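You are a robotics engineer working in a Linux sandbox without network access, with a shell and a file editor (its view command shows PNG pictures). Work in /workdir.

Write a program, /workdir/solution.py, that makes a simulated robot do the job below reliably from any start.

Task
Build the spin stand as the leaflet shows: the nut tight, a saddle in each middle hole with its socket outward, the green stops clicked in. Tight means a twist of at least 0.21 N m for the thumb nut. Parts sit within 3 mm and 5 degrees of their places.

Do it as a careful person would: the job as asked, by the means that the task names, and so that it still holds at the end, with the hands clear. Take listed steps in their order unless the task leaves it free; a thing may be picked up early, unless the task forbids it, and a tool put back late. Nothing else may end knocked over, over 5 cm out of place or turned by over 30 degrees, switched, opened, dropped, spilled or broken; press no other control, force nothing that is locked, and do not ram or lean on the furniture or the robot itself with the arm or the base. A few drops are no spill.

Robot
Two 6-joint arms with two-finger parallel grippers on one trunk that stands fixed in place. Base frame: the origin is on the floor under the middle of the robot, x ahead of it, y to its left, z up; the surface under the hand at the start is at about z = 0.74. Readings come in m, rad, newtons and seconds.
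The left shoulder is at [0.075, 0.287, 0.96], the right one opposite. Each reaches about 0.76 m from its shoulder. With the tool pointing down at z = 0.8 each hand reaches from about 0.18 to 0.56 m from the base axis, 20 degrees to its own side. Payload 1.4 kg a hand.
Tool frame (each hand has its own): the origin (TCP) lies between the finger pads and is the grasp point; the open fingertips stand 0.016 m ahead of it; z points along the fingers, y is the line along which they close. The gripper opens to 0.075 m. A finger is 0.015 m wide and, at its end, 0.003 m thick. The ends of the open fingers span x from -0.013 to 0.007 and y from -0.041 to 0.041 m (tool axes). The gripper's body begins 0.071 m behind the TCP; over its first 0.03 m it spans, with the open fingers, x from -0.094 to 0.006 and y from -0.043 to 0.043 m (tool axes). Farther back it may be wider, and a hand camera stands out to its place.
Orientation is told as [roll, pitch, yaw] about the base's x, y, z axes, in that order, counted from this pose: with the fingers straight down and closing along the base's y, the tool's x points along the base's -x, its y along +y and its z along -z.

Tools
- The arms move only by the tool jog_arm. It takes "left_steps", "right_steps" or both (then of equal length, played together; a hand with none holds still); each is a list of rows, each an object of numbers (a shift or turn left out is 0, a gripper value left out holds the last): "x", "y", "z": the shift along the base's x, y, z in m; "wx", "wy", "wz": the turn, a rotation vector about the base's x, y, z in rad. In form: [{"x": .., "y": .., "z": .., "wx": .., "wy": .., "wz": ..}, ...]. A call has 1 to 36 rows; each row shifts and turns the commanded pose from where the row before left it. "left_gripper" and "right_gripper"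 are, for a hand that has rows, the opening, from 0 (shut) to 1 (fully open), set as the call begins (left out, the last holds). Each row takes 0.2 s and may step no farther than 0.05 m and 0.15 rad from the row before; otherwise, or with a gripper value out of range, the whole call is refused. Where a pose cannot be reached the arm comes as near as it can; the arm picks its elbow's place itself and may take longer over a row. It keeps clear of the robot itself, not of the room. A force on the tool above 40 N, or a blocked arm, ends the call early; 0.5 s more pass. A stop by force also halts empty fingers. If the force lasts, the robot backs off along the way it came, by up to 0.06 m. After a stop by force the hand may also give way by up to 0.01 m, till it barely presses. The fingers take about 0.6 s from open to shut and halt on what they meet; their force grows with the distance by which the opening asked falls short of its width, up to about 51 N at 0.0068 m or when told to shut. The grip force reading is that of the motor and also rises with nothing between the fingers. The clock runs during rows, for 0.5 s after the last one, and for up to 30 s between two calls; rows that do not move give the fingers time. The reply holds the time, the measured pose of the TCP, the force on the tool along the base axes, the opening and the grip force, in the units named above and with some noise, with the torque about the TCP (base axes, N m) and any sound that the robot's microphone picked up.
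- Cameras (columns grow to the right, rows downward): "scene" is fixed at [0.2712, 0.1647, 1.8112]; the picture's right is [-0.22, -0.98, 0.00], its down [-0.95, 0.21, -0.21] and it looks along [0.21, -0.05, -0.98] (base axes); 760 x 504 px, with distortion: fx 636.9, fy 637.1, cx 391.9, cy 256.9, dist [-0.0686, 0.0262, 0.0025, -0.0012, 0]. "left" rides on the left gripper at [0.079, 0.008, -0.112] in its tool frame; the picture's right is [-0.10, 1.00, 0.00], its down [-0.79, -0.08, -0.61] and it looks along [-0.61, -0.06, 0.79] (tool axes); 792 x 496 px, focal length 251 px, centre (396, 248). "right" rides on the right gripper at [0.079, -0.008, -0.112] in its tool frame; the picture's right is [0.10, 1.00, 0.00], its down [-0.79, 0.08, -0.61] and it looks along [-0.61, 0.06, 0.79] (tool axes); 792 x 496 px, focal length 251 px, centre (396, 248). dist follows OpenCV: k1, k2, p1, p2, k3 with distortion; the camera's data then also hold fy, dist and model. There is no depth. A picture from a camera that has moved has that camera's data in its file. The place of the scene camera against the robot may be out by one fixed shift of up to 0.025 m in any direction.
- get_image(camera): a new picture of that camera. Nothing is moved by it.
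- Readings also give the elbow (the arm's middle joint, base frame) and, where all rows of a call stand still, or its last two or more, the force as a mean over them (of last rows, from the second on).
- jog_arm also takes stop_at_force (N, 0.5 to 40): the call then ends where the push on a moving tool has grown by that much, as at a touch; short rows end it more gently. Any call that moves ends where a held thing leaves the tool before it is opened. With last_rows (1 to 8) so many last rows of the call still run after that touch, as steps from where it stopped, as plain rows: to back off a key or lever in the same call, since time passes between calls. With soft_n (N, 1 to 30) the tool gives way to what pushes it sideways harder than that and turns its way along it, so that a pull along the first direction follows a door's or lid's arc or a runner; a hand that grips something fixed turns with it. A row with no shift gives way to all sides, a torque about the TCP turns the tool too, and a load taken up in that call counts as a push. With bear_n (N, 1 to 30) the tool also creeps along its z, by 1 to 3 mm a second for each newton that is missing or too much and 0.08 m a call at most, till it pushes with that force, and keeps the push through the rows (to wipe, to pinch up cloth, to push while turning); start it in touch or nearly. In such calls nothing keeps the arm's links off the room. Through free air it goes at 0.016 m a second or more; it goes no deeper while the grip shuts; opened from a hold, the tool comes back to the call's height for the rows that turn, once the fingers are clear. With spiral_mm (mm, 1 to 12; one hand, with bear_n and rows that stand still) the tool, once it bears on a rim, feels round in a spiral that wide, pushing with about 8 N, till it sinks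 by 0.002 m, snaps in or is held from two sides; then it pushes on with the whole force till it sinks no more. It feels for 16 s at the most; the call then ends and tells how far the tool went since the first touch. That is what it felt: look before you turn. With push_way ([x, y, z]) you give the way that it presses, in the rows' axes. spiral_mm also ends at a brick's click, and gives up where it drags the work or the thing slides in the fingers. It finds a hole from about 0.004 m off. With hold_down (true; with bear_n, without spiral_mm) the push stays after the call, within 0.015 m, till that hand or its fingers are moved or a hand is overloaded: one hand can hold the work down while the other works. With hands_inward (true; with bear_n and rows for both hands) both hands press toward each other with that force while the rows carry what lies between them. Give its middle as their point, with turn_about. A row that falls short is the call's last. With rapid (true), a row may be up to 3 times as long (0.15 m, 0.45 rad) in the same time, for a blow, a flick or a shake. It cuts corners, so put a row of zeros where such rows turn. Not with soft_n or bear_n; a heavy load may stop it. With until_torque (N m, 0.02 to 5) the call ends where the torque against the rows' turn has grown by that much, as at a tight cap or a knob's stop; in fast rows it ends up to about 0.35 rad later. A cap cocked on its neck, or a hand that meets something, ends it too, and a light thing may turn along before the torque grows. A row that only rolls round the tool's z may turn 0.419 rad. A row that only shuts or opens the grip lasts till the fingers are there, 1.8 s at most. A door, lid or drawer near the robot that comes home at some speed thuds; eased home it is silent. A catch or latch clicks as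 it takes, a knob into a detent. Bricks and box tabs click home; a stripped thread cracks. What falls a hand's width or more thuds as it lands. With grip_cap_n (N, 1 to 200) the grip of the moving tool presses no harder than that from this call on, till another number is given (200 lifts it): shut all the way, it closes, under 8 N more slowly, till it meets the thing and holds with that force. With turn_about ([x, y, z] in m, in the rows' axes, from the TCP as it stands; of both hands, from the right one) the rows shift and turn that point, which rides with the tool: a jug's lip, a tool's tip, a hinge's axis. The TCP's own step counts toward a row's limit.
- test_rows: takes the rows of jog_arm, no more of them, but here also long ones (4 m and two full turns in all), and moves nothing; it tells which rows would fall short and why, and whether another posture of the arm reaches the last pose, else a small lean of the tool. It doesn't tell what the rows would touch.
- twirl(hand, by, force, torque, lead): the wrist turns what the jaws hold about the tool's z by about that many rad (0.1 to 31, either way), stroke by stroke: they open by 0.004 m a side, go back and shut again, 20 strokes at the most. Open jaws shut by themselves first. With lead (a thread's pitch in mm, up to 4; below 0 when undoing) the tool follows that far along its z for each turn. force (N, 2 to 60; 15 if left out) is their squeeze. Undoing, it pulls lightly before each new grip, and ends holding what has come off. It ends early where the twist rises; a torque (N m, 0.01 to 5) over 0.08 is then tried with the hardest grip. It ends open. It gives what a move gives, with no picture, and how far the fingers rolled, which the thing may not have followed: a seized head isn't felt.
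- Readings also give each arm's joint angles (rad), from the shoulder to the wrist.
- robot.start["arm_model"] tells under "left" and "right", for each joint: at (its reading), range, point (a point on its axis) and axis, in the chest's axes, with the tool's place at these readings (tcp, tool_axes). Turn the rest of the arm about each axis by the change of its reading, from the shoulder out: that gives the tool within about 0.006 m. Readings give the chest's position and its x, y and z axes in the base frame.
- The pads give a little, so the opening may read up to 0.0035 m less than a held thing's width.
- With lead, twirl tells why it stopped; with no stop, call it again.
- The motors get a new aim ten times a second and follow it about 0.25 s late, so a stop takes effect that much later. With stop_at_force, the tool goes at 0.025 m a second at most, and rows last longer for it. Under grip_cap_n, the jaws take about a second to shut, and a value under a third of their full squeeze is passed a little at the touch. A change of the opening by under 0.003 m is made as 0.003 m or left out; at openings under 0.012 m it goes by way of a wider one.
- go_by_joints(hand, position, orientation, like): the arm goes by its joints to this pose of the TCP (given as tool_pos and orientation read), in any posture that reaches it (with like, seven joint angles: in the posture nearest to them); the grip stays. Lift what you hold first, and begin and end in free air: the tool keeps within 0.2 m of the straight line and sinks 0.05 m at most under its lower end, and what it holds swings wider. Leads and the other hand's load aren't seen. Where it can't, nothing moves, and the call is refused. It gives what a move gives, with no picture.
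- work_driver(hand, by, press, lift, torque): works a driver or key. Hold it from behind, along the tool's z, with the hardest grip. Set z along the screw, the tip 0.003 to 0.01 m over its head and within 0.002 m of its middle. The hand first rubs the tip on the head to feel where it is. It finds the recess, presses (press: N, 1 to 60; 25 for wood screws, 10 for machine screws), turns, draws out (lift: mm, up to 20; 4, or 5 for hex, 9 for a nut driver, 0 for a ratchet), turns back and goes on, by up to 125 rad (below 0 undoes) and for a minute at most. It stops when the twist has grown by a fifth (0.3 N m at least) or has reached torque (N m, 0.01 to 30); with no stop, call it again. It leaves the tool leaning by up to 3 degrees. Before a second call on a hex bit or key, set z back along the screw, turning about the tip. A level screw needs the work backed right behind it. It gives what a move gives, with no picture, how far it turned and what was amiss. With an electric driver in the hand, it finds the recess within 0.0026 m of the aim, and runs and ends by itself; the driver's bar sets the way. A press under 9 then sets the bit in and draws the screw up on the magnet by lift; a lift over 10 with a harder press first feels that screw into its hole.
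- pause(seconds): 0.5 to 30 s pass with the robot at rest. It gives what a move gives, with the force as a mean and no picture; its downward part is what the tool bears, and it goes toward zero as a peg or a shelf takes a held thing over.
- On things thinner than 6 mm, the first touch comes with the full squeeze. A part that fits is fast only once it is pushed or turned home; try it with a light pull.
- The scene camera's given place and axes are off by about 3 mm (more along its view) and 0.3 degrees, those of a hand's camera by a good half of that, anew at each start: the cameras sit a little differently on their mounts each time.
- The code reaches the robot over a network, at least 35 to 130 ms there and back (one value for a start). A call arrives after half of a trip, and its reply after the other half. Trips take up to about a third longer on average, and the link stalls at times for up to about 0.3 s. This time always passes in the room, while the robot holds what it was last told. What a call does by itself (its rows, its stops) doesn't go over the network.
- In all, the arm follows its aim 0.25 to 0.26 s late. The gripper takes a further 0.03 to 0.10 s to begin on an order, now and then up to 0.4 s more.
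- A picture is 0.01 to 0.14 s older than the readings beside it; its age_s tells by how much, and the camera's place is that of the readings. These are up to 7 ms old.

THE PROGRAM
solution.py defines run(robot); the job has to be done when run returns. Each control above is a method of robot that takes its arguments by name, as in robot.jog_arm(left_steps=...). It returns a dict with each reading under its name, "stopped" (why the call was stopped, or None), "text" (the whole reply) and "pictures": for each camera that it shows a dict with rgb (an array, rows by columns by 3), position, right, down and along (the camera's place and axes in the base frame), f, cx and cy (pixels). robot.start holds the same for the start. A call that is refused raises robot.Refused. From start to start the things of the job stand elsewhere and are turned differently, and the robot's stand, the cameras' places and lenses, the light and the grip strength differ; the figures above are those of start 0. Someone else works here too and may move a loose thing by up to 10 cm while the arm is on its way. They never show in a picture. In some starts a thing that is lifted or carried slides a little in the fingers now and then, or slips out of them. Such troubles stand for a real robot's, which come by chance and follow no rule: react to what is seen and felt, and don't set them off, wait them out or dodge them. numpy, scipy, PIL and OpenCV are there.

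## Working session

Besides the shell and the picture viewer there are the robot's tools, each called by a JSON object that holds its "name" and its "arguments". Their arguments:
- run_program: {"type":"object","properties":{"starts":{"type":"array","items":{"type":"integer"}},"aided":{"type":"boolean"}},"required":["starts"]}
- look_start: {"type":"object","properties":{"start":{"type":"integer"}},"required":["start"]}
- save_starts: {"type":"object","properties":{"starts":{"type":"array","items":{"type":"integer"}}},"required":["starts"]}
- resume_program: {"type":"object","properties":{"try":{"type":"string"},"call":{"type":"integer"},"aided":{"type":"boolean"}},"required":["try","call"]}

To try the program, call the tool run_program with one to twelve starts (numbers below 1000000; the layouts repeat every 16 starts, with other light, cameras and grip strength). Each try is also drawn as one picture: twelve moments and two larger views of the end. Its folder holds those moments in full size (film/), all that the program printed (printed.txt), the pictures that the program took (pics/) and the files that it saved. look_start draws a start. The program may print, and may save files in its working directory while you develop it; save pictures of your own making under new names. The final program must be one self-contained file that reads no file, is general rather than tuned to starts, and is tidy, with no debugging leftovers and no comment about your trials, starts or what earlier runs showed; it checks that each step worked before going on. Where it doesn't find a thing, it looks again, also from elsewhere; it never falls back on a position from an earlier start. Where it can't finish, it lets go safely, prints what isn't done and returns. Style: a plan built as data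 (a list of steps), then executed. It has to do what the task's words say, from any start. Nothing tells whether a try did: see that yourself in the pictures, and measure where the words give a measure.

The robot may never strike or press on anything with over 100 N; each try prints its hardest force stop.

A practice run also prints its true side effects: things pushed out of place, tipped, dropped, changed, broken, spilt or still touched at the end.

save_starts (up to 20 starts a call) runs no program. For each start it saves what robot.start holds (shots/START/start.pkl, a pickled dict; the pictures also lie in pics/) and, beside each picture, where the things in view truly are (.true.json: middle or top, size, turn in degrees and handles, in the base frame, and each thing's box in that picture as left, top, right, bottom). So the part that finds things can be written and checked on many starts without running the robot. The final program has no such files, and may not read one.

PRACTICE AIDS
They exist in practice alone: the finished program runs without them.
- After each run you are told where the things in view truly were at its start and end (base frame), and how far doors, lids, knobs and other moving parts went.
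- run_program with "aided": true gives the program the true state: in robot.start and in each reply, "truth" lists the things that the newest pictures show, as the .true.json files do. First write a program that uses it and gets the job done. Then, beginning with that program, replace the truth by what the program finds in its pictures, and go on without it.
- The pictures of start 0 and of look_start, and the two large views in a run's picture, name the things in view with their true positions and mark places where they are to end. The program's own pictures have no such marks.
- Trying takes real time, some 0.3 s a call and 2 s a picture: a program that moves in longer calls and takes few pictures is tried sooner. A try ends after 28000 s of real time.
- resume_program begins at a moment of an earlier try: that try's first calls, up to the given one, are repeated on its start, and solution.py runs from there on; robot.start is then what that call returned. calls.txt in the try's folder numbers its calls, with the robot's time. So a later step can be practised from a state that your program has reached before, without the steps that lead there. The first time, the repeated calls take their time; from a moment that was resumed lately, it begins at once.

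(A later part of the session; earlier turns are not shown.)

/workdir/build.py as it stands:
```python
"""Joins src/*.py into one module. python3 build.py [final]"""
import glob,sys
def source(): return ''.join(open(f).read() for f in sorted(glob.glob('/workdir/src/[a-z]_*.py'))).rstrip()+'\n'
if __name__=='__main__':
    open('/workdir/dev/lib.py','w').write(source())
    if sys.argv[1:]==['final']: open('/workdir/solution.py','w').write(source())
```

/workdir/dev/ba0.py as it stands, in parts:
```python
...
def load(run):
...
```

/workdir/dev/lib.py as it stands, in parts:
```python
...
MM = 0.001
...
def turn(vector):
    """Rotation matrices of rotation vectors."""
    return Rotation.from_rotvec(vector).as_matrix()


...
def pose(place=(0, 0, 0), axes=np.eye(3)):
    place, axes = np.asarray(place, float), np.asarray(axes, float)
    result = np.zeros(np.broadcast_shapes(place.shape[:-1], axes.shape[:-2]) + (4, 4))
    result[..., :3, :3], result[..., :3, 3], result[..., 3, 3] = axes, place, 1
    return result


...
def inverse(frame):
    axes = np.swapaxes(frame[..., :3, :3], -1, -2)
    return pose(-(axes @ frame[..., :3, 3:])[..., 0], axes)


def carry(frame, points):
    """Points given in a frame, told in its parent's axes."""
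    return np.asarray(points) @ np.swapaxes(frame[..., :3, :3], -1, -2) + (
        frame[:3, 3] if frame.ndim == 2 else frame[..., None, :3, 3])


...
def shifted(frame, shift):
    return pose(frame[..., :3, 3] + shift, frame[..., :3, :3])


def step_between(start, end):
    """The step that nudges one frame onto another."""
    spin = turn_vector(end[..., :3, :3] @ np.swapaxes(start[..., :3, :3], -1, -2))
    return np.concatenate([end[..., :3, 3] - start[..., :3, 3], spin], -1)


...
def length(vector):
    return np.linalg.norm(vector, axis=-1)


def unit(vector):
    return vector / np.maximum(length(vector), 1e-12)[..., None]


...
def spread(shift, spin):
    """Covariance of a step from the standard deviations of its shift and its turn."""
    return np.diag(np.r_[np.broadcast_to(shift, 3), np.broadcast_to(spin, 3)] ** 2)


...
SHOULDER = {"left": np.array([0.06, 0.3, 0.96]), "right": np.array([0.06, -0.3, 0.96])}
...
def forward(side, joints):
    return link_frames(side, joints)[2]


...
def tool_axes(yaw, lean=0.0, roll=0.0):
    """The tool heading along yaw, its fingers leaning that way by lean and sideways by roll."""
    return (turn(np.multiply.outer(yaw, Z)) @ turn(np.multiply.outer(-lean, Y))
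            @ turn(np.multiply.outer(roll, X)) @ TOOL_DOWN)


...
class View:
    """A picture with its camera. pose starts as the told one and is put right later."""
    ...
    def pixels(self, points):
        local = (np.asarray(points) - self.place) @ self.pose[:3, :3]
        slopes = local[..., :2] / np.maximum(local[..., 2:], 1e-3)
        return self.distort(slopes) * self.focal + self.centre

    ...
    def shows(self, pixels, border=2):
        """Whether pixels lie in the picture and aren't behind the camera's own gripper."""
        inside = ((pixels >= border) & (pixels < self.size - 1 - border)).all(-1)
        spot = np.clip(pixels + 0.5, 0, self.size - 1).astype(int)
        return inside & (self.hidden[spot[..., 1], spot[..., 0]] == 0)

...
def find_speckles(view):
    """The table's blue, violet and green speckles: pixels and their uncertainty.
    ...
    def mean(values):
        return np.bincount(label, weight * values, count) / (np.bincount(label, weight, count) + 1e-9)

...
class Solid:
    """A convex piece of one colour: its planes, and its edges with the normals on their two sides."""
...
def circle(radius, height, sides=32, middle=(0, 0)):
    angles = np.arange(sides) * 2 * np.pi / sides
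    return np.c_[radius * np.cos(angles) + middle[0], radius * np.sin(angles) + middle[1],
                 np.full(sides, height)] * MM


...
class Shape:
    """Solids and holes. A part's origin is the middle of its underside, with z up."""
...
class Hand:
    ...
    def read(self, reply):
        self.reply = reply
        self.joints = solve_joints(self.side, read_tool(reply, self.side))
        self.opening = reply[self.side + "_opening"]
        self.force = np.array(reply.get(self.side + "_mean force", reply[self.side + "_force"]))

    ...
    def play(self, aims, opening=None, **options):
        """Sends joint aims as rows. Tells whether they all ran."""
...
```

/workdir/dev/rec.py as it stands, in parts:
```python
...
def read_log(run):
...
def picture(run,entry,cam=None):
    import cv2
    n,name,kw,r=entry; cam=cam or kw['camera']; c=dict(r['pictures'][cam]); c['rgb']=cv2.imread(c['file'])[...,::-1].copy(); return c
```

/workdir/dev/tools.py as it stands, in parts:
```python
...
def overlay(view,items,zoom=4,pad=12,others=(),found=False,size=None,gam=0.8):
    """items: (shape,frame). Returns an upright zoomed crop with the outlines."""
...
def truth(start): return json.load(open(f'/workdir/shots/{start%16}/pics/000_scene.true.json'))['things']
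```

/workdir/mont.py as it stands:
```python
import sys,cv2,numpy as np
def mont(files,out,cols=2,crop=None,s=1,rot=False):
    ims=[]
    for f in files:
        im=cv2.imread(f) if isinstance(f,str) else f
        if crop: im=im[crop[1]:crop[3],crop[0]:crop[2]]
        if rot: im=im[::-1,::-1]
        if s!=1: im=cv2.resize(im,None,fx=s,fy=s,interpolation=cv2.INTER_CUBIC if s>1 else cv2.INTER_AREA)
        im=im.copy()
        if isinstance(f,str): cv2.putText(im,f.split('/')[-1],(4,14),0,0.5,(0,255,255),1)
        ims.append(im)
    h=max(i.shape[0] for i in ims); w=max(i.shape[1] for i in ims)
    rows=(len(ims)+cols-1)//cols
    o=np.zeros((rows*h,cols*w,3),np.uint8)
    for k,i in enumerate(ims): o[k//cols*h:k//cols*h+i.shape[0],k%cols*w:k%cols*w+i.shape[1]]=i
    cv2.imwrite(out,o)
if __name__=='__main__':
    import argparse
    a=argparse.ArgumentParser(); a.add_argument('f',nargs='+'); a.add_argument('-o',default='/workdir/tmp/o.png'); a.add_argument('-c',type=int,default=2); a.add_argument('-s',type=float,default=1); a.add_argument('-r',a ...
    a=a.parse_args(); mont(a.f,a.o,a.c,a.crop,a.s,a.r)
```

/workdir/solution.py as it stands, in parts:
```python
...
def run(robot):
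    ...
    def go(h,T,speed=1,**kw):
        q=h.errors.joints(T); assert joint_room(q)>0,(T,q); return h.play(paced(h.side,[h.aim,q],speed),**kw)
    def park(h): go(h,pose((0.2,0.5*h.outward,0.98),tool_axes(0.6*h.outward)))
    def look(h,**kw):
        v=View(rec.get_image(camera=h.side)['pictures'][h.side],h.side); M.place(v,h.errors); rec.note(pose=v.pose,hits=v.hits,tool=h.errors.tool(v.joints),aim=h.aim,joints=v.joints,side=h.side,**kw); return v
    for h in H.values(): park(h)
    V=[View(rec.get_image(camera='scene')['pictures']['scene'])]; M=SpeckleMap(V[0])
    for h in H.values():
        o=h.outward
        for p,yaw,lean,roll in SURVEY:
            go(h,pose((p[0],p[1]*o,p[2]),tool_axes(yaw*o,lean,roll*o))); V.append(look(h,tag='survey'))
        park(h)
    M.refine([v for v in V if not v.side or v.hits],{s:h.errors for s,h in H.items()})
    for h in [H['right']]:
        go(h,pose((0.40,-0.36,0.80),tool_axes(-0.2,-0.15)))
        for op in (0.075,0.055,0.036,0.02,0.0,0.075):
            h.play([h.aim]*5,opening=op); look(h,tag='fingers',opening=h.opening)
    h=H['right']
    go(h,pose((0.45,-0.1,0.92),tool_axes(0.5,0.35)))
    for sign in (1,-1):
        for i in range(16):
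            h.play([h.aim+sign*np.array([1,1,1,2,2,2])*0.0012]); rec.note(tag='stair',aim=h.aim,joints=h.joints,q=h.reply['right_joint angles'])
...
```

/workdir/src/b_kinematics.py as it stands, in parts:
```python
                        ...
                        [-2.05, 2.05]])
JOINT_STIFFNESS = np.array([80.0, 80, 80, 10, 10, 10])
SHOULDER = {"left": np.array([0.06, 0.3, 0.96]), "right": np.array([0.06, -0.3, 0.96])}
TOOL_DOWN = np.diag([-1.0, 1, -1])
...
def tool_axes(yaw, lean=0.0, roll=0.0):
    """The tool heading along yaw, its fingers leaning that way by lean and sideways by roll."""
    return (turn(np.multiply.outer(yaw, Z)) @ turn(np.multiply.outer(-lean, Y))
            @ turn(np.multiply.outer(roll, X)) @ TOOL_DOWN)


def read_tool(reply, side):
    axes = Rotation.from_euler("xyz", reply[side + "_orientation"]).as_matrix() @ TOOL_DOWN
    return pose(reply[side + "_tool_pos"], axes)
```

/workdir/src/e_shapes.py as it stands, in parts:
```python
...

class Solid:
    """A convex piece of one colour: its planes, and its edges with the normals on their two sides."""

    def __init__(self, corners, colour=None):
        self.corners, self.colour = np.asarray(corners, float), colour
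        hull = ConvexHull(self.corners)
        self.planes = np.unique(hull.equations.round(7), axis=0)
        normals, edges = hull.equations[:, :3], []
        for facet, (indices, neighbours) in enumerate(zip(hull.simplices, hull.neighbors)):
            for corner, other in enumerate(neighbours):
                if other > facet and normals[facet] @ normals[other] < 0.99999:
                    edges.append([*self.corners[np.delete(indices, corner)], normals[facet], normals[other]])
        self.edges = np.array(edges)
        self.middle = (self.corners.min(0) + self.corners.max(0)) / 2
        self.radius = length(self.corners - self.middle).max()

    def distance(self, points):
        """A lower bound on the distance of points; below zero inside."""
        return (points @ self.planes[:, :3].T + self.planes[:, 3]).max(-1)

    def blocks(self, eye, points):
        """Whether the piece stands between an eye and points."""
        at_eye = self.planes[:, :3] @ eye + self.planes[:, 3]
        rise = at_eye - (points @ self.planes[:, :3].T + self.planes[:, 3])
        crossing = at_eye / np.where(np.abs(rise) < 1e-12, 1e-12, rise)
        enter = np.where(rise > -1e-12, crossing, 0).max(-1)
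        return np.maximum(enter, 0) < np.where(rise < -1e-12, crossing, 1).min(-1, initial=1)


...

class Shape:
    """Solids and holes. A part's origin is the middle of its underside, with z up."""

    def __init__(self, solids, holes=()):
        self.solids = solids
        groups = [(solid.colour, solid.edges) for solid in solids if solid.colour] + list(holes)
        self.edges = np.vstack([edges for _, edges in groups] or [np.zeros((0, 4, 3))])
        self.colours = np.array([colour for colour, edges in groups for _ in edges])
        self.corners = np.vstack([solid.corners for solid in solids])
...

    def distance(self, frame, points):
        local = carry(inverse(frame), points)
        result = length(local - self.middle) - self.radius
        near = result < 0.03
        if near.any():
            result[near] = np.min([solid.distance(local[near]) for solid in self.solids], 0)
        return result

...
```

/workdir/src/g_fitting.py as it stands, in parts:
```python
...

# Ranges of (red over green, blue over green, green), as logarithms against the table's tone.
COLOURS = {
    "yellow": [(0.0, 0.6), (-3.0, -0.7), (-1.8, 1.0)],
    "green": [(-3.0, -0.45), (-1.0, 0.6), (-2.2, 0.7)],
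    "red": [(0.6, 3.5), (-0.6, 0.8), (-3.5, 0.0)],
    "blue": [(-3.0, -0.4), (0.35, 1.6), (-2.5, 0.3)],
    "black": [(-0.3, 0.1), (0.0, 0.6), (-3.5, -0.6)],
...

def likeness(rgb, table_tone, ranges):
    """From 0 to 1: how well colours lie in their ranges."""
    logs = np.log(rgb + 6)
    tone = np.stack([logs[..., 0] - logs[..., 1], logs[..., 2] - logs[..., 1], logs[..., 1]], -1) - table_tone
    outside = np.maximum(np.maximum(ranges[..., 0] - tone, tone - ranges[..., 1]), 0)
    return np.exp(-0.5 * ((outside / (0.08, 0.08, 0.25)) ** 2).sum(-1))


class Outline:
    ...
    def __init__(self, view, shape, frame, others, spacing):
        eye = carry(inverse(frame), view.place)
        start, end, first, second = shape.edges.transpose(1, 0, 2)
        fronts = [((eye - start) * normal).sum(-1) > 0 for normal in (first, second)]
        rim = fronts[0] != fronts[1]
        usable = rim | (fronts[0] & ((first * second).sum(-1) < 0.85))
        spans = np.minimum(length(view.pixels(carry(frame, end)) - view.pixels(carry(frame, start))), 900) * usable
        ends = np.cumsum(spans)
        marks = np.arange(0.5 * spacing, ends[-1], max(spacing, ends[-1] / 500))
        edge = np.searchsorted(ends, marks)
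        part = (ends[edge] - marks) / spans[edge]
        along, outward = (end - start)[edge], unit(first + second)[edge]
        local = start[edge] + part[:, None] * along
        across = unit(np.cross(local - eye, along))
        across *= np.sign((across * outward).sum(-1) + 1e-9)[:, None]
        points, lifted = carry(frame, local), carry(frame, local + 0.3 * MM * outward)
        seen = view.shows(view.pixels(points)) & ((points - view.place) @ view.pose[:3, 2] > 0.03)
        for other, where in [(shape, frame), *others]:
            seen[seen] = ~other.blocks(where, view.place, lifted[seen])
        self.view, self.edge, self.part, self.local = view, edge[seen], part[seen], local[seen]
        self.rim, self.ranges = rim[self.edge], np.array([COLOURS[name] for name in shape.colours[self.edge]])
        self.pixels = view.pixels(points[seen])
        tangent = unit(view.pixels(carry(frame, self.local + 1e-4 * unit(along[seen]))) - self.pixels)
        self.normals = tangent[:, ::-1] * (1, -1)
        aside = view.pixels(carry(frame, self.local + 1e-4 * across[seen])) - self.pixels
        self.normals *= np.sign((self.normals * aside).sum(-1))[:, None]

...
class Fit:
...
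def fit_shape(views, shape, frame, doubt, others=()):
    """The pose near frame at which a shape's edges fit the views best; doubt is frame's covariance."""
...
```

View /workdir/tmp/a.png

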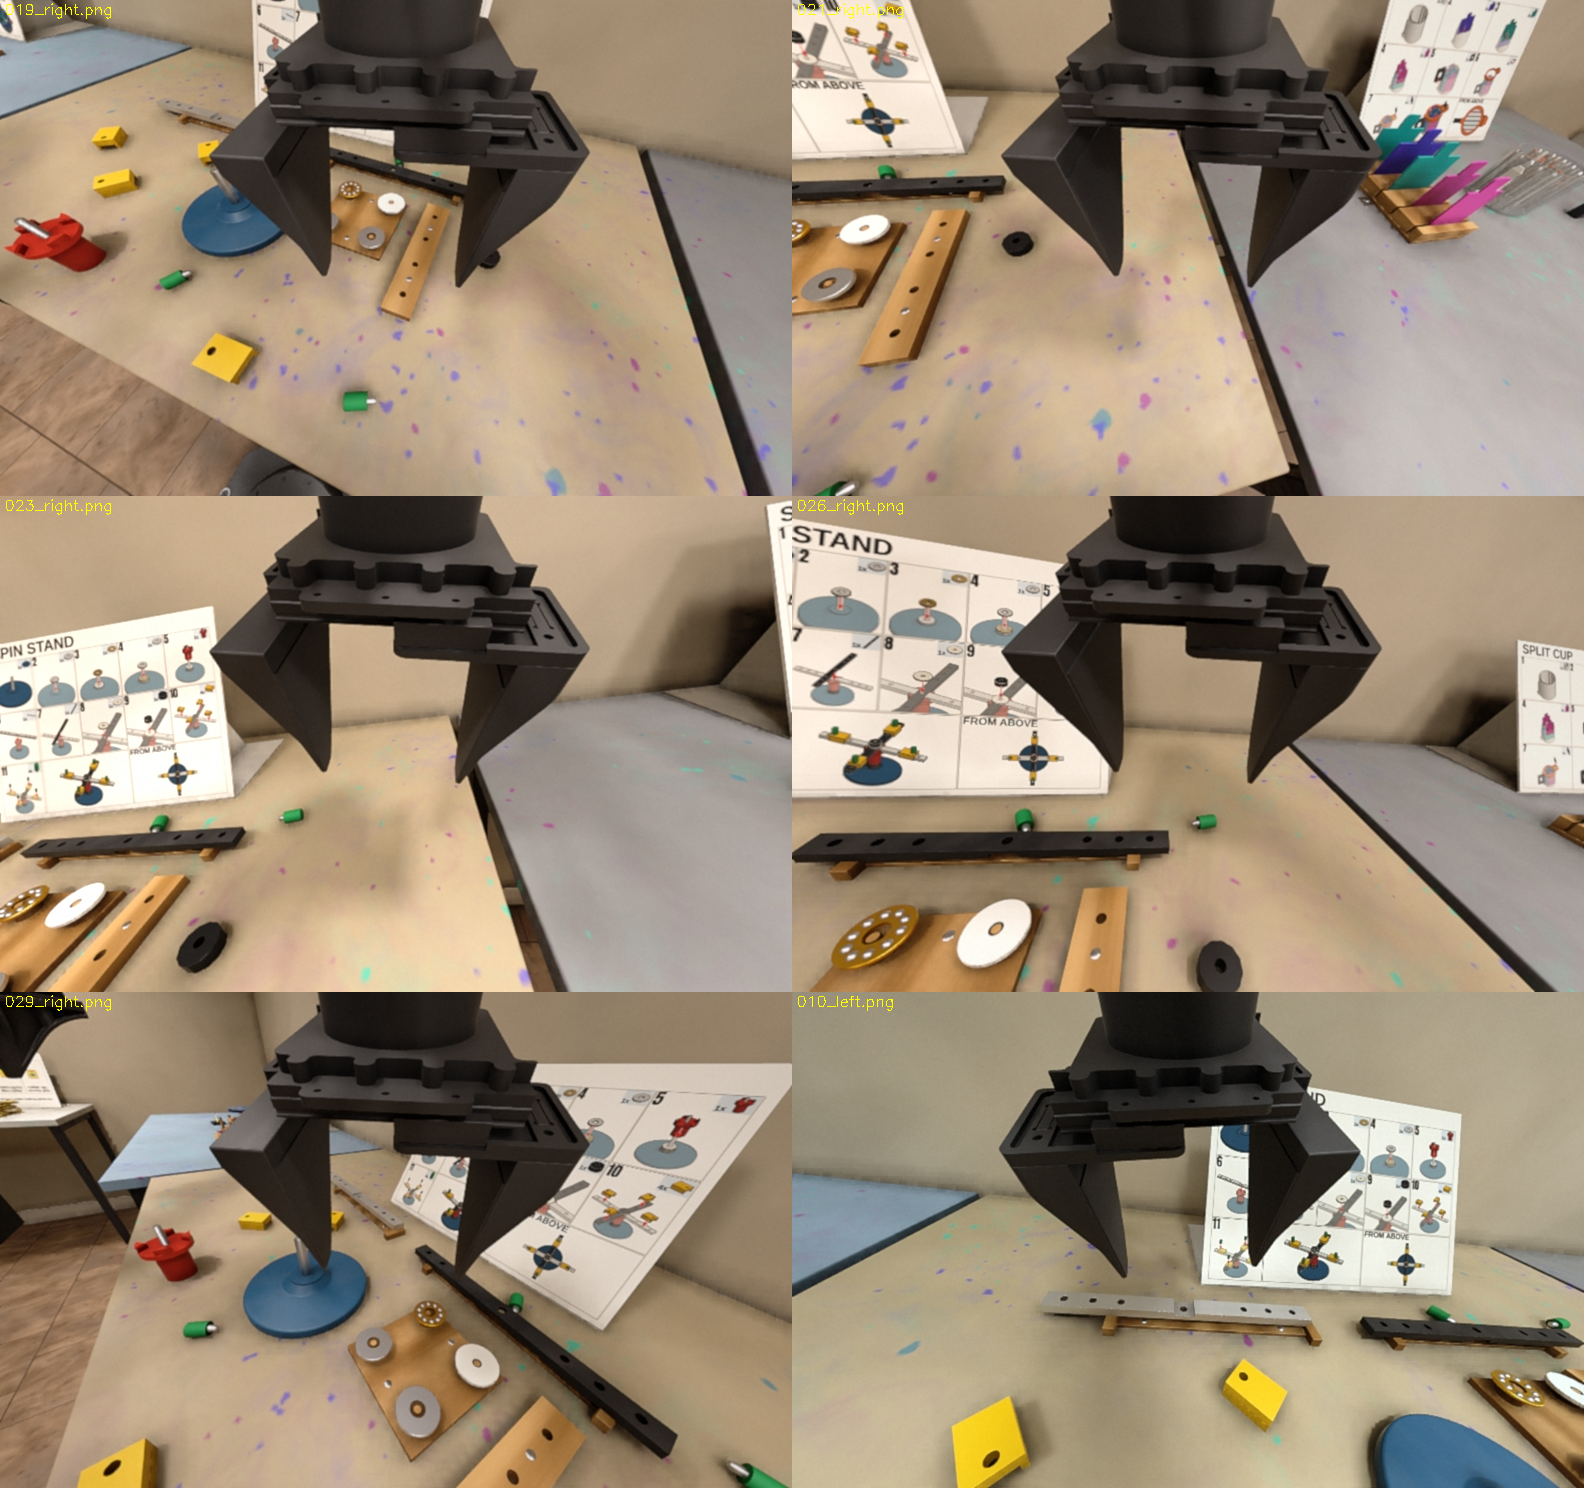

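```bash
cd /workdir; cat > tmp/t9.py <<'E'
import sys; sys.path.insert(0,'/workdir/dev')
from tools import *
from rec import *
L=read_log('007_start1')
S=[e[2] for e in L if e[1]=='note' and e[2].get('tag')=='stair']
a0=S[0]['aim']
for s in S[::2]: print(((s['aim']-a0)*1e3).round(0).astype(int),((s['joints']-a0)*1e3).round(1), (step_between(forward('right',s['aim']),forward('right',s['joints']))[:3]*1e3).round(1))
for s in range(16):
    T=truth(s); r=[t for t in T if t['name']=='bearing ring']; r1=max(r,key=lambda t:t['centre'][1])['centre']; b=np.array(r1[:2])+(-0.025,0.125)
    d=lambda p:min(length(np.array(p[:2])-SHOULDER[h][:2]) for h in SHOULDER)
    print(s,'base',b.round(3),'L %.3f R %.3f'%tuple(length(b-SHOULDER[h][:2]) for h in SHOULDER),'|',' '.join('%s%.2f/%.2f'%({'y':'s','g':'p','r':'H','t':'N'}[t['name'][0]],d(t['centre']),length(t['centre'][:2]-b)) for t in T if t['name'][0] in 'ygrt' and (d(t['centre'])>0.53 or length(t['centre'][:2]-b)<0.16 or d(t['centre'])<0.25)))
E
python3 tmp/t9.py
```

```text
[0 0 0 0 0 0] [ 0.2 -1.1  7.4  1.2 -0.7 -7.5] [-2.2 -0.8 -1.8]
[2 2 2 5 5 5] [ 2.6 -0.1  4.6  1.   1.2 -7.9] [0.3 0.2 0.5]
[ 5  5  5 10 10 10] [ 4.8  2.   2.9  5.9  2.5 -1.5] [1.7 0.1 1.8]
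[ 7  7  7 14 14 14] [ 8.   2.5 12.2  7.5  6.   7. ] [ 0.7 -0.4  0.7]
[10 10 10 19 19 19] [ 7.8  7.1  7.3 17.7 16.2 12.1] [ 1.4 -0.3  1.7]
[12 12 12 24 24 24] [12.2  9.6 12.2 19.6 17.2 16.7] [ 1.3 -0.1  1.1]
[14 14 14 29 29 29] [15.8  9.9 16.2 20.8 19.2 23.8] [1.8 0.1 1.6]
[17 17 17 34 34 34] [18.9 13.8 16.3 27.2 25.8 22.1] [1.5 1.  1.5]
[17 17 17 34 34 34] [16.  14.1 16.3 29.7 30.7 31.6] [ 1.4 -0.   1.3]
[14 14 14 29 29 29] [14.3 13.6 15.5 31.  29.7 31.3] [-0.7 -0.4 -0. ]
[12 12 12 24 24 24] [12.9 11.6 14.9 27.5 28.3 31.5] [-1.8 -0.1 -0.7]
[10 10 10 19 19 19] [12.4 13.4  3.6 30.3 23.7 28.1] [-1.8  0.8 -0.3]
[ 7  7  7 14 14 14] [ 9.7 12.8  4.6 24.6 23.6 21. ] [-2.9  1.1 -1.9]
[ 5  5  5 10 10 10] [ 7.8 12.3 -1.4 21.2 13.6 15.9] [-2.   0.8 -1.8]
[2 2 2 5 5 5] [ 4.1 10.3 -3.7 21.1  9.  10.8] [-2.8 -0.2 -2.2]
[0 0 0 0 0 0] [2.1 2.5 1.2 8.6 5.2 8.6] [-2.9  0.1 -1.8]
0 base [0.458 0.06 ] L 0.465 R 0.537 | s0.33/0.15 p0.53/0.17 p0.41/0.15
1 base [0.458 0.16 ] L 0.422 R 0.608 | p0.32/0.12 p0.67/0.27 p0.61/0.42
2 base [0.458 0.16 ] L 0.422 R 0.608 | H0.25/0.23 p0.54/0.12 p0.55/0.13
3 base [0.458 0.06 ] L 0.465 R 0.537 | s0.36/0.13 p0.42/0.15 p0.34/0.16
4 base [0.458 0.11 ] L 0.441 R 0.571 | H0.42/0.14 p0.44/0.16
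5 base [0.508 0.11 ] L 0.487 R 0.607 | s0.43/0.13 s0.54/0.14
6 base [0.458 0.11 ] L 0.441 R 0.571 | s0.31/0.14 p0.44/0.16 p0.68/0.24
7 base [0.458 0.06 ] L 0.465 R 0.537 | N0.42/0.13 p0.58/0.12
8 base [0.458 0.01 ] L 0.492 R 0.504 | s0.34/0.16 p0.65/0.29 p0.65/0.35
9 base [0.508 0.11 ] L 0.487 R 0.607 | s0.36/0.12 p0.39/0.13 p0.51/0.11
10 base [0.458 0.06 ] L 0.465 R 0.537 | N0.43/0.13
11 base [ 0.458 -0.04 ] L 0.523 R 0.475 | s0.47/0.15 N0.42/0.14 p0.37/0.12 p0.55/0.12
12 base [0.508 0.01 ] L 0.534 R 0.545 | H0.45/0.13 s0.38/0.16 s0.54/0.22 p0.41/0.16
13 base [0.458 0.16 ] L 0.422 R 0.608 | H0.26/0.16 s0.52/0.14 p0.55/0.13 p0.69/0.28
14 base [0.458 0.06 ] L 0.465 R 0.537 | s0.57/0.12 p0.61/0.35
15 base [0.458 0.06 ] L 0.465 R 0.537 | s0.48/0.15 p0.65/0.31 p0.43/0.15
```

```bash
cd /workdir; cat > tmp/t9.py <<'E'
import sys; sys.path.insert(0,'/workdir/dev')
from tools import *
from rec import *
for s in range(16):
    T=truth(s); r=[t for t in T if t['name']=='bearing ring']; r1=max(r,key=lambda t:t['centre'][1])['centre']; b=np.array(r1[:2])+(-0.025,0.125)
    for t in T:
        d=[length(np.array(t['centre'][:2])-SHOULDER[h][:2]) for h in SHOULDER]
        if t['name'][0] in 'g' and min(d)>0.57: print(s,t['centre'],t['yaw'],np.round(d,3),'rel base',(t['centre'][:2]-b).round(3))
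    print('   ',s,[(t['name'][:5],(t['centre'][:2]-b).round(3).tolist(),t['centre'][2],t['yaw'],t['tilt']) for t in T if 'arm' in t['name']])
# pictures in which a hand sees the other's camera
out=[]
for s in range(16):
    st=pickle.load(open(f'/workdir/shots/{s}/start.pkl','rb'))
    for h,o in (('left','right'),('right','left')):
        v=View(st['pictures'][h],h); c=View(st['pictures'][o],o).place
        p=v.pixels(c); z=(c-v.place)@v.pose[:3,2]
        if z>0.03 and v.shows(p,20): print(s,h,p.round(),z.round(3))
E
python3 tmp/t9.py
```

```text
    0 [('silve', [0.191, 0.244], 0.755, 96.0, 4), ('black', [0.17, -0.168], 0.757, -90.0, 0)]
1 [0.665, -0.006, 0.748] -152.0 [0.678 0.673] rel base [ 0.207 -0.166]
1 [0.664, -0.203, 0.748] 101.0 [0.786 0.612] rel base [ 0.206 -0.363]
    1 [('silve', [0.179, 0.205], 0.757, -90.0, 0), ('black', [0.17, -0.168], 0.757, -90.0, 0)]
    2 [('silve', [0.17, 0.168], 0.757, -90.0, 0), ('black', [0.187, -0.286], 0.752, -95.0, 4)]
    3 [('silve', [0.167, 0.196], 0.757, 93.0, 0), ('black', [0.043, -0.324], 0.745, -11.0, 0)]
    4 [('silve', [0.17, 0.168], 0.757, -90.0, 0), ('black', [0.17, -0.168], 0.757, -90.0, 0)]
    5 [('silve', [0.17, 0.168], 0.757, -90.0, 0), ('black', [0.203, -0.179], 0.745, -91.0, 0)]
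6 [0.674, -0.003, 0.748] 5.0 [0.685 0.682] rel base [ 0.216 -0.113]
    6 [('silve', [0.17, 0.168], 0.757, -90.0, 0), ('black', [0.17, -0.168], 0.757, -90.0, 0)]
7 [0.581, 0.052, 0.748] -96.0 [0.577 0.629] rel base [ 0.123 -0.008]
    7 [('silve', [0.213, 0.199], 0.745, 95.0, 0), ('black', [0.17, -0.168], 0.757, -90.0, 0)]
8 [0.691, -0.16, 0.748] -173.0 [0.781 0.646] rel base [ 0.233 -0.17 ]
8 [0.704, -0.243, 0.748] -90.0 [0.842 0.647] rel base [ 0.246 -0.253]
    8 [('silve', [0.17, 0.168], 0.757, -90.0, 0), ('black', [0.17, -0.168], 0.757, -90.0, 0)]
    9 [('silve', [0.17, 0.168], 0.757, -90.0, 0), ('black', [0.169, -0.244], 0.756, -94.0, 2)]
    10 [('silve', [0.201, 0.202], 0.753, -80.0, 3), ('black', [0.164, -0.308], 0.756, 85.0, 4)]
    11 [('silve', [0.164, 0.196], 0.757, 95.0, 0), ('black', [0.17, -0.168], 0.757, -90.0, 0)]
    12 [('silve', [0.17, 0.168], 0.757, -90.0, 0), ('black', [0.17, -0.168], 0.757, -90.0, 0)]
13 [0.687, 0.007, 0.748] 113.0 [0.692 0.698] rel base [ 0.229 -0.153]
    13 [('silve', [0.222, 0.108], 0.745, -88.0, 0), ('black', [0.17, -0.168], 0.757, -90.0, 0)]
14 [0.665, -0.225, 0.748] 127.0 [0.801 0.61 ] rel base [ 0.207 -0.285]
    14 [('silve', [0.079, 0.38], 0.745, 5.0, 0), ('black', [0.157, -0.208], 0.757, -86.0, 0)]
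15 [0.689, -0.146, 0.748] 43.0 [0.771 0.648] rel base [ 0.231 -0.206]
    15 [('silve', [0.17, 0.168], 0.757, -90.0, 0), ('black', [0.17, -0.168], 0.757, -90.0, 0)]
```

```bash
cd /workdir; python3 - <<'E'
s=open('solution.py').read()
i=s.index("    for h in [H['right']]:")
s=s[:i]+'''    R,Lh=H['right'],H['left']
    go(Lh,pose((0.43,0.16,0.90),tool_axes(-1.45,0.75)),opening=0)
    for yaw,op in ((0.0,0.075),(0.0,0.0),(0.8,0.04),(1.5,0.075),(-1.2,0.075),(1.5,0.0)):
        go(R,pose((0.42,-0.09,0.80),tool_axes(yaw,0.0)),opening=op); R.play([R.aim]*4); look(R,tag='self',opening=R.opening); look(Lh,tag='other')
    park(Lh); park(R)
'''
s=s.replace("(0.42,-0.09,0.80)","(0.40,-0.09,0.82)")
open('solution.py','w').write(s)
E
```

```text
(no output)
```

{"name": "run_program", "arguments": {"starts": [0]}}

```text
start 0: the program ran to its end; ended at 83 s after 52 calls; force stops 0; side effects: none; picture: runs/008_start0/film.png
truly, at the start (base frame, m): bearing ring middle [0.483, -0.065, 0.76], turned -90.0 degrees; ball cage middle [0.553, -0.065, 0.761], turned -90.0 degrees; bearing ring middle [0.483, -0.135, 0.76], turned -90.0 degrees; red hub middle [0.494, 0.33, 0.778], turned 166.0 degrees; silver arm middle [0.649, 0.304, 0.755], turned 96.0 degrees; black arm middle [0.628, -0.108, 0.757], turned -90.0 degrees; clamp disc middle [0.553, -0.135, 0.76], turned -90.0 degrees; yellow saddle middle [0.328, -0.048, 0.749], turned 163.0 degrees; yellow saddle middle [0.336, 0.277, 0.749], turned 12.0 degrees; yellow saddle middle [0.372, 0.18, 0.749], turned 16.0 degrees; yellow saddle middle [0.44, 0.465, 0.749], turned 5.0 degrees; thumb nut middle [0.365, -0.165, 0.746], turned 49.0 degrees; green stop peg middle [0.581, 0.179, 0.748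], turned 82.0 degrees; green stop peg middle [0.4, -0.078, 0.748], turned 47.0 degrees; green stop peg middle [0.446, -0.287, 0.748], turned 71.0 degrees; green stop peg middle [0.531, -0.278, 0.748], turned 154.0 degrees
truly, at the end (base frame, m): bearing ring middle [0.483, -0.065, 0.76], turned -90.0 degrees; ball cage middle [0.553, -0.065, 0.761], turned -90.0 degrees; bearing ring middle [0.483, -0.135, 0.76], turned -90.0 degrees; red hub middle [0.494, 0.33, 0.778], turned 166.0 degrees; silver arm middle [0.649, 0.304, 0.755], turned 96.0 degrees; black arm middle [0.628, -0.108, 0.757], turned -90.0 degrees; clamp disc middle [0.553, -0.135, 0.76], turned -90.0 degrees; yellow saddle middle [0.328, -0.048, 0.749], turned 163.0 degrees; yellow saddle middle [0.336, 0.277, 0.749], turned 12.0 degrees; yellow saddle middle [0.372, 0.18, 0.749], turned 16.0 degrees; yellow saddle middle [0.44, 0.465, 0.749], turned 5.0 degrees; thumb nut middle [0.365, -0.165, 0.746], turned 49.0 degrees; green stop peg middle [0.581, 0.179, 0.748], turned 82.0 degrees; green stop peg middle [0.4, -0.078, 0.748], turned 47.0 degrees; green stop peg middle [0.446, -0.287, 0.748], turned 71.0 degrees; green stop peg middle [0.531, -0.278, 0.748], turned 154.0 degrees
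```

```bash
cd /workdir; cat > tmp/t9.py <<'E'
import sys; sys.path.insert(0,'/workdir/dev')
from tools import *
from rec import *
run='008_start0'; L=read_log(run)
ims=[]
for i,e in enumerate(L):
    if e[1]=='note' and e[2].get('tag')=='other':
        v=View(picture(run,L[i-1]),'left'); v.pose=e[2]['pose']; T=L[i-2][2]['tool']; print(e[2]['hits'],L[i-2][2]['hits'])
        im=(255*(v.rgb[...,::-1]/255.)**0.55).astype(np.uint8)
        for p in [(0,0,15),(79,-8,-112),(-94,0,-71),(-44,0,-166)]:
            cv2.circle(im,tuple(v.pixels(carry(T,np.array(p)*MM)).round().astype(int)),2,(0,255,0),-1)
        ims.append(im[::-1,::-1][:,100:700])
mont(ims,'tmp/a.png',3)
E
python3 tmp/t9.py
```

```text
10 53
13 55
11 37
13 24
12 28
12 22
```

View /workdir/tmp/a.png

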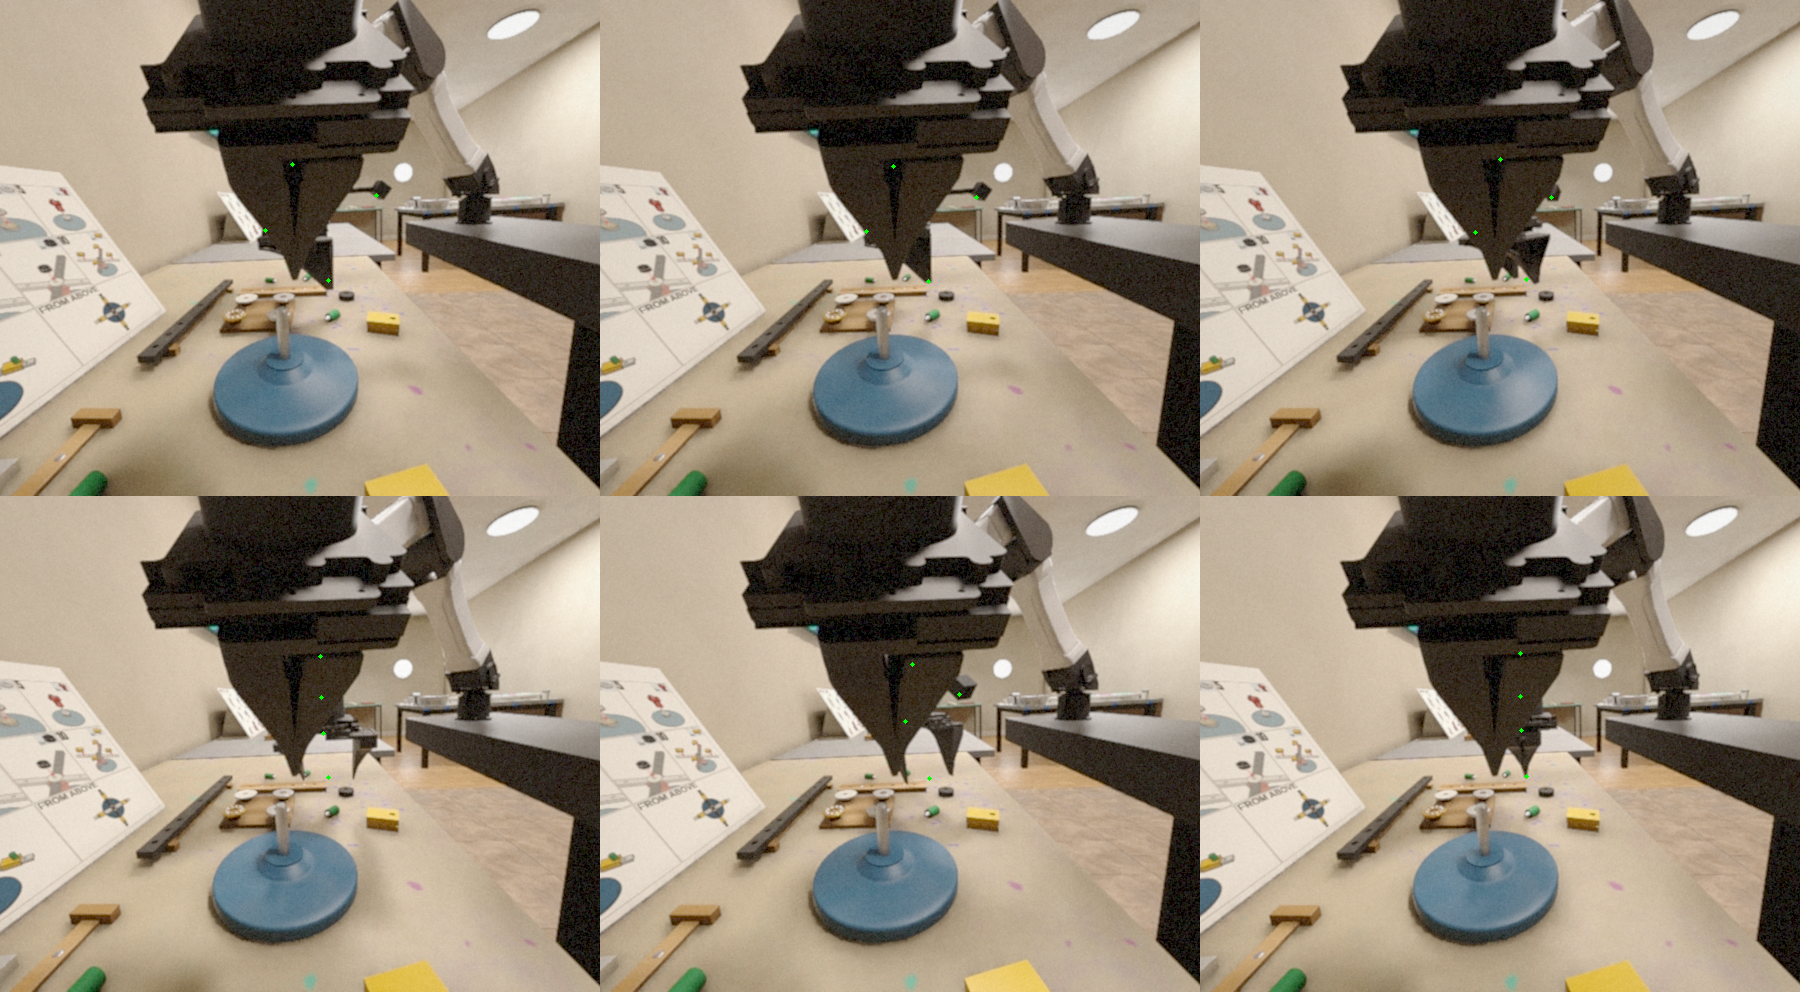

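```bash
cd /workdir; cat > tmp/t9.py <<'E'
import sys; sys.path.insert(0,'/workdir/dev')
from tools import *
from rec import *
run='008_start0'; L=read_log(run)
ims=[]
def cambox(eye,w=12,h=12,a=-22,b=-2):
    return Shape([Solid(carry(eye,np.array(list(itertools.product((-w,w),(-h,h),(a,b))))*MM),'black')])
for i,e in enumerate(L):
    if e[1]=='note' and e[2].get('tag')=='other' and len(ims)<6:
        v=View(picture(run,L[i-1]),'left'); v.pose=e[2]['pose']; C=L[i-2][2]['pose']
        S=cambox(np.eye(4))
        ims.append(overlay(v,[(S,C)],zoom=8,pad=22,gam=0.6))
st=pickle.load(open('/workdir/shots/0/start.pkl','rb'))
v=View(st['pictures']['scene']); v.pose=shifted(v.pose,(0,0,-0.013))
ims=[ims[0],ims[4]]+[overlay(v,[(S,View(st['pictures'][h],h).told)],zoom=7,pad=24,gam=0.6) for h in ('left','right')]
mont(ims,'tmp/a.png',4)
E
python3 tmp/t9.py
```

```text
(no output)
```

View /workdir/tmp/a.png

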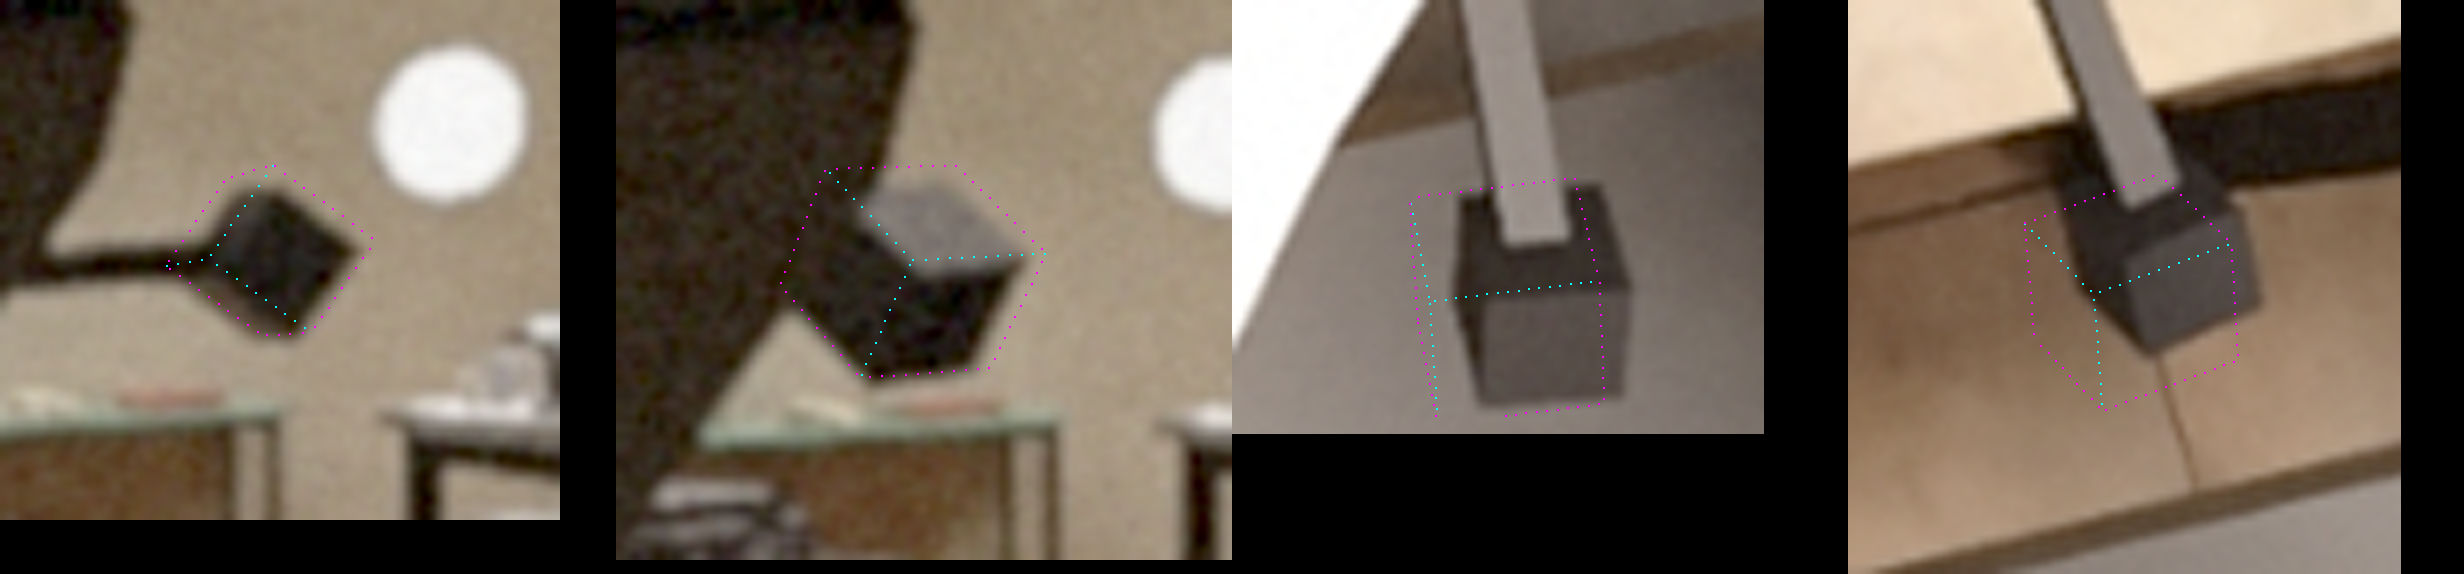

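```bash
cd /workdir; python3 - <<'E'
s=open('src/e_shapes.py').read()
a=s.index("class Shape:"); b=s.index("    def distance(self, frame, points):")
s=s[:a]+'''def in_pieces(edges):
    """The edges cut into pieces of 6 mm at most."""
    counts = np.ceil(length(edges[:, 1] - edges[:, 0]) / (6 * MM)).astype(int)
    pieces = np.repeat(edges, counts, 0)
    span = (pieces[:, 1] - pieces[:, 0]) / np.repeat(counts, counts)[:, None]
    pieces[:, 0] += span * np.concatenate([np.arange(count) for count in counts])[:, None]
    pieces[:, 1] = pieces[:, 0] + span
    return pieces


class Shape:
    """Solids and holes. A part's origin is the middle of its underside, with z up."""

    def __init__(self, solids, holes=()):
        self.solids = solids
        groups = [(solid.colour, self.free_edges(solid)) for solid in solids if solid.colour] + list(holes)
        self.edges = np.vstack([edges for _, edges in groups] or [np.zeros((0, 4, 3))])
        self.ranges = np.array([COLOURS[colour] for colour, edges in groups for _ in edges])
        self.corners = np.vstack([solid.corners for solid in solids])
        self.middle = (self.corners.min(0) + self.corners.max(0)) / 2
        self.radius = length(self.corners - self.middle).max()

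    def free_edges(self, solid):
        """The edges of a solid, without those where it joins another."""
        edges = in_pieces(solid.edges)
        first, second = edges[:, 2], edges[:, 3]
        cosine = (first * second).sum(-1, keepdims=True)
        free = np.ones(len(edges), bool)
        for face, side in ((first, second), (second, first)):
            probes = edges[:, :2].mean(1) + 0.1 * MM * face - 0.4 * MM * unit(side - cosine * face)
            for other in self.solids:
                free &= (other is solid) | (other.distance(probes) > 0)
        return edges[free]

'''+s[b:]
g=open('src/g_fitting.py').read()
a=g.index("# Ranges of"); b=g.index("def likeness")
col=g[a:b].replace('"red": [(0.6, 3.5), (-0.6, 0.8), (-3.5, 0.0)]','"red": [(0.25, 3.5), (-0.4, 0.8), (-3.5, 0.3)]')
g=g[:a]+g[b:]
g=g.replace("np.array([COLOURS[name] for name in shape.colours[self.edge]])","shape.ranges[self.edge]")
s=s.replace("class Solid:",col+"class Solid:",1)
open('src/e_shapes.py','w').write(s); open('src/g_fitting.py','w').write(g)
k=open('src/b_kinematics.py').read()
k=k.replace("JOINT_STIFFNESS = np.array([80.0, 80, 80, 10, 10, 10])\n","")
k=k.replace('''    return (turn(np.multiply.outer(yaw, Z)) @ turn(np.multiply.outer(-lean, Y))
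            @ turn(np.multiply.outer(roll, X)) @ TOOL_DOWN)''','''    return (turn(np.multiply.outer(yaw, Z)) @ turn(np.multiply.outer(roll, X))
            @ turn(np.multiply.outer(-lean, Y)) @ TOOL_DOWN)''')
open('src/b_kinematics.py','w').write(k)
E
python3 build.py
cat > dev/fing.py <<'E'
from meas import *
from rec import *
import copy
def fingers(opening,fx=7,y0=3.0,z0=13,y1=8.3,z1=-14.8,y2=25.2,z2=-55.3,bx0=-6.6,bx1=-31,tz=15,tx0=5.5,tx1=-3,ty=2.0,py=0.9):
    S=[]
    for s in (1,-1):
        mid=[(fx,py,z1),(fx,y1,z1),(bx1,py,z1),(bx1,py+3,z1)]
        low=[(fx,0,z0),(fx,y0,z0),(tx0,0,tz),(tx0,ty,tz),(tx1,0,tz),(tx1,ty,tz),(bx0,0,12.4),(bx0,ty,12.4)]
        up=[(fx,y2,z2),(fx,y2,-62),(fx,3,-62),(-44,1.9,-29.4),(-44,5,-29.4),(-70,3,-62),(-70,10,-62)]
        for P in (low+mid,mid+up): S.append(Solid((np.array(P)+(0,opening*500,0))*(1,s,1)*MM,'black'))
    return Shape(S)
def own_views():
    out=[]
    for s in range(16):
        st=pickle.load(open(f'/workdir/shots/{s}/start.pkl','rb'))
        for h in ('left','right'):
            v=View(st['pictures'][h],h); find_speckles(v); v.pose=inverse(read_tool(st,h))@v.told; v.opening=st[h+'_opening']; out.append([np.eye(4),[v]])
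    for run,h in (('007_start1','right'),('007_start2','right'),('008_start0','right'),('008_start0','left')):
        L=read_log(run); st=L[0][3]; eye=inverse(read_tool(st,h))@View(picture(run,L[0],h)).told; V=[]; op=0.075
        for i,e in enumerate(L):
            if e[1]=='jog_arm': op=e[3][h+'_opening']
            if e[1]=='get_image' and e[2]['camera']==h and L[i+1][2].get('tag') in ('survey','fingers','self','other'):
                v=View(picture(run,e),h); v.pose=L[i+1][2]['pose']; find_speckles(v); v.pose=eye; v.opening=op; V.append(v)
        out.append([np.eye(4),V])
    return out
if __name__=='__main__':
    I=own_views()
    for it in I:
        F=Fit(np.eye(4),spread(2.5*MM,0.003))
        for v in it[1]: F=fit_shape([v],fingers(v.opening),F.frame,F.doubt)
        it[0]=F.frame; print(it[1][0].side,(F.frame[:3,3]*1e3).round(1),round(F.quality,2),end=' | ')
    print([round(v.opening,4) for v in I[-3][1]])
    mont([overlay(v,[(fingers(v.opening),it[0])],zoom=3.2,gam=0.5) for it in (I[0],I[3],I[-3],I[-2]) for v in it[1][-2:-1] or it[1]],'/workdir/tmp/a.png',2)
    pickle.dump(I,open('/workdir/tmp/own.pkl','wb'))
E
cd dev; python3 fing.py
```

```text
left [-0.9  1.8 -2.7] 0.43 | right [-1.3 -0.2 -0.1] 0.43 | left [-2.5 -1.4  1.3] 0.47 | right [-0.7  3.1 -2.5] 0.45 | left [-1.8 -1.4  0.6] 0.5 | right [ 3.  -1.  -2.7] 0.46 | left [ 2.4  0.3 -3. ] 0.46 | right [-2.3  1.5 -2.3] 0.45 | left [ 0.  -1.6 -1.4] 0.44 | right [ 0.8  0.3 -1.7] 0.4 | left [-1.3  0.5 -1.4] 0.32 | right [-1.7 -1.  -1.9] 0.4 | left [ 2.2  0.7 -2.6] 0.4 | right [0.4 0.1 1.4] 0.46 | left [ 0.7 -0.3 -0.4] 0.39 | right [ 3.2 -1.2 -0.8] 0.46 | left [-1.4 -0.9 -3. ] 0.43 | right [ 2.1 -0.8 -1.1] 0.43 | left [ 0.8  1.3 -1.2] 0.39 | right [-0.   0.  -1.7] 0.4 | left [-3.4  1.4  0.3] 0.38 | right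 [ 0.6  1.  -1.3] 0.4 | left [-0.2 -1.  -0.8] 0.42 | right [-0.7  0.3 -0.2] 0.44 | left [-0.6  2.2 -1.8] 0.45 | right [ 0.   0.8 -2.5] 0.44 | left [-1.6  1.  -1.6] 0.38 | right [ 0.5 -1.6 -3.3] 0.36 | left [-0.6  0.1 -0.4] 0.39 | right [-0.6 -0.4 -0.4] 0.41 | left [-1.2  0.8  1.2] 0.45 | right [-0.6 -0.7  1.6] 0.46 | right [-0.4  2.8 -3. ] 0.38 | right [ 3.5 -1.3 -4.1] 0.45 | right [-1.1 -0.4 -1. ] 0.24 | left [-1.1  1.8 -2.5] 0.15 | [0.075, 0.075, 0.075, 0.075, 0.075, 0.075, 0.055, 0.0361, 0.02, 0.0, 0.0747]
```

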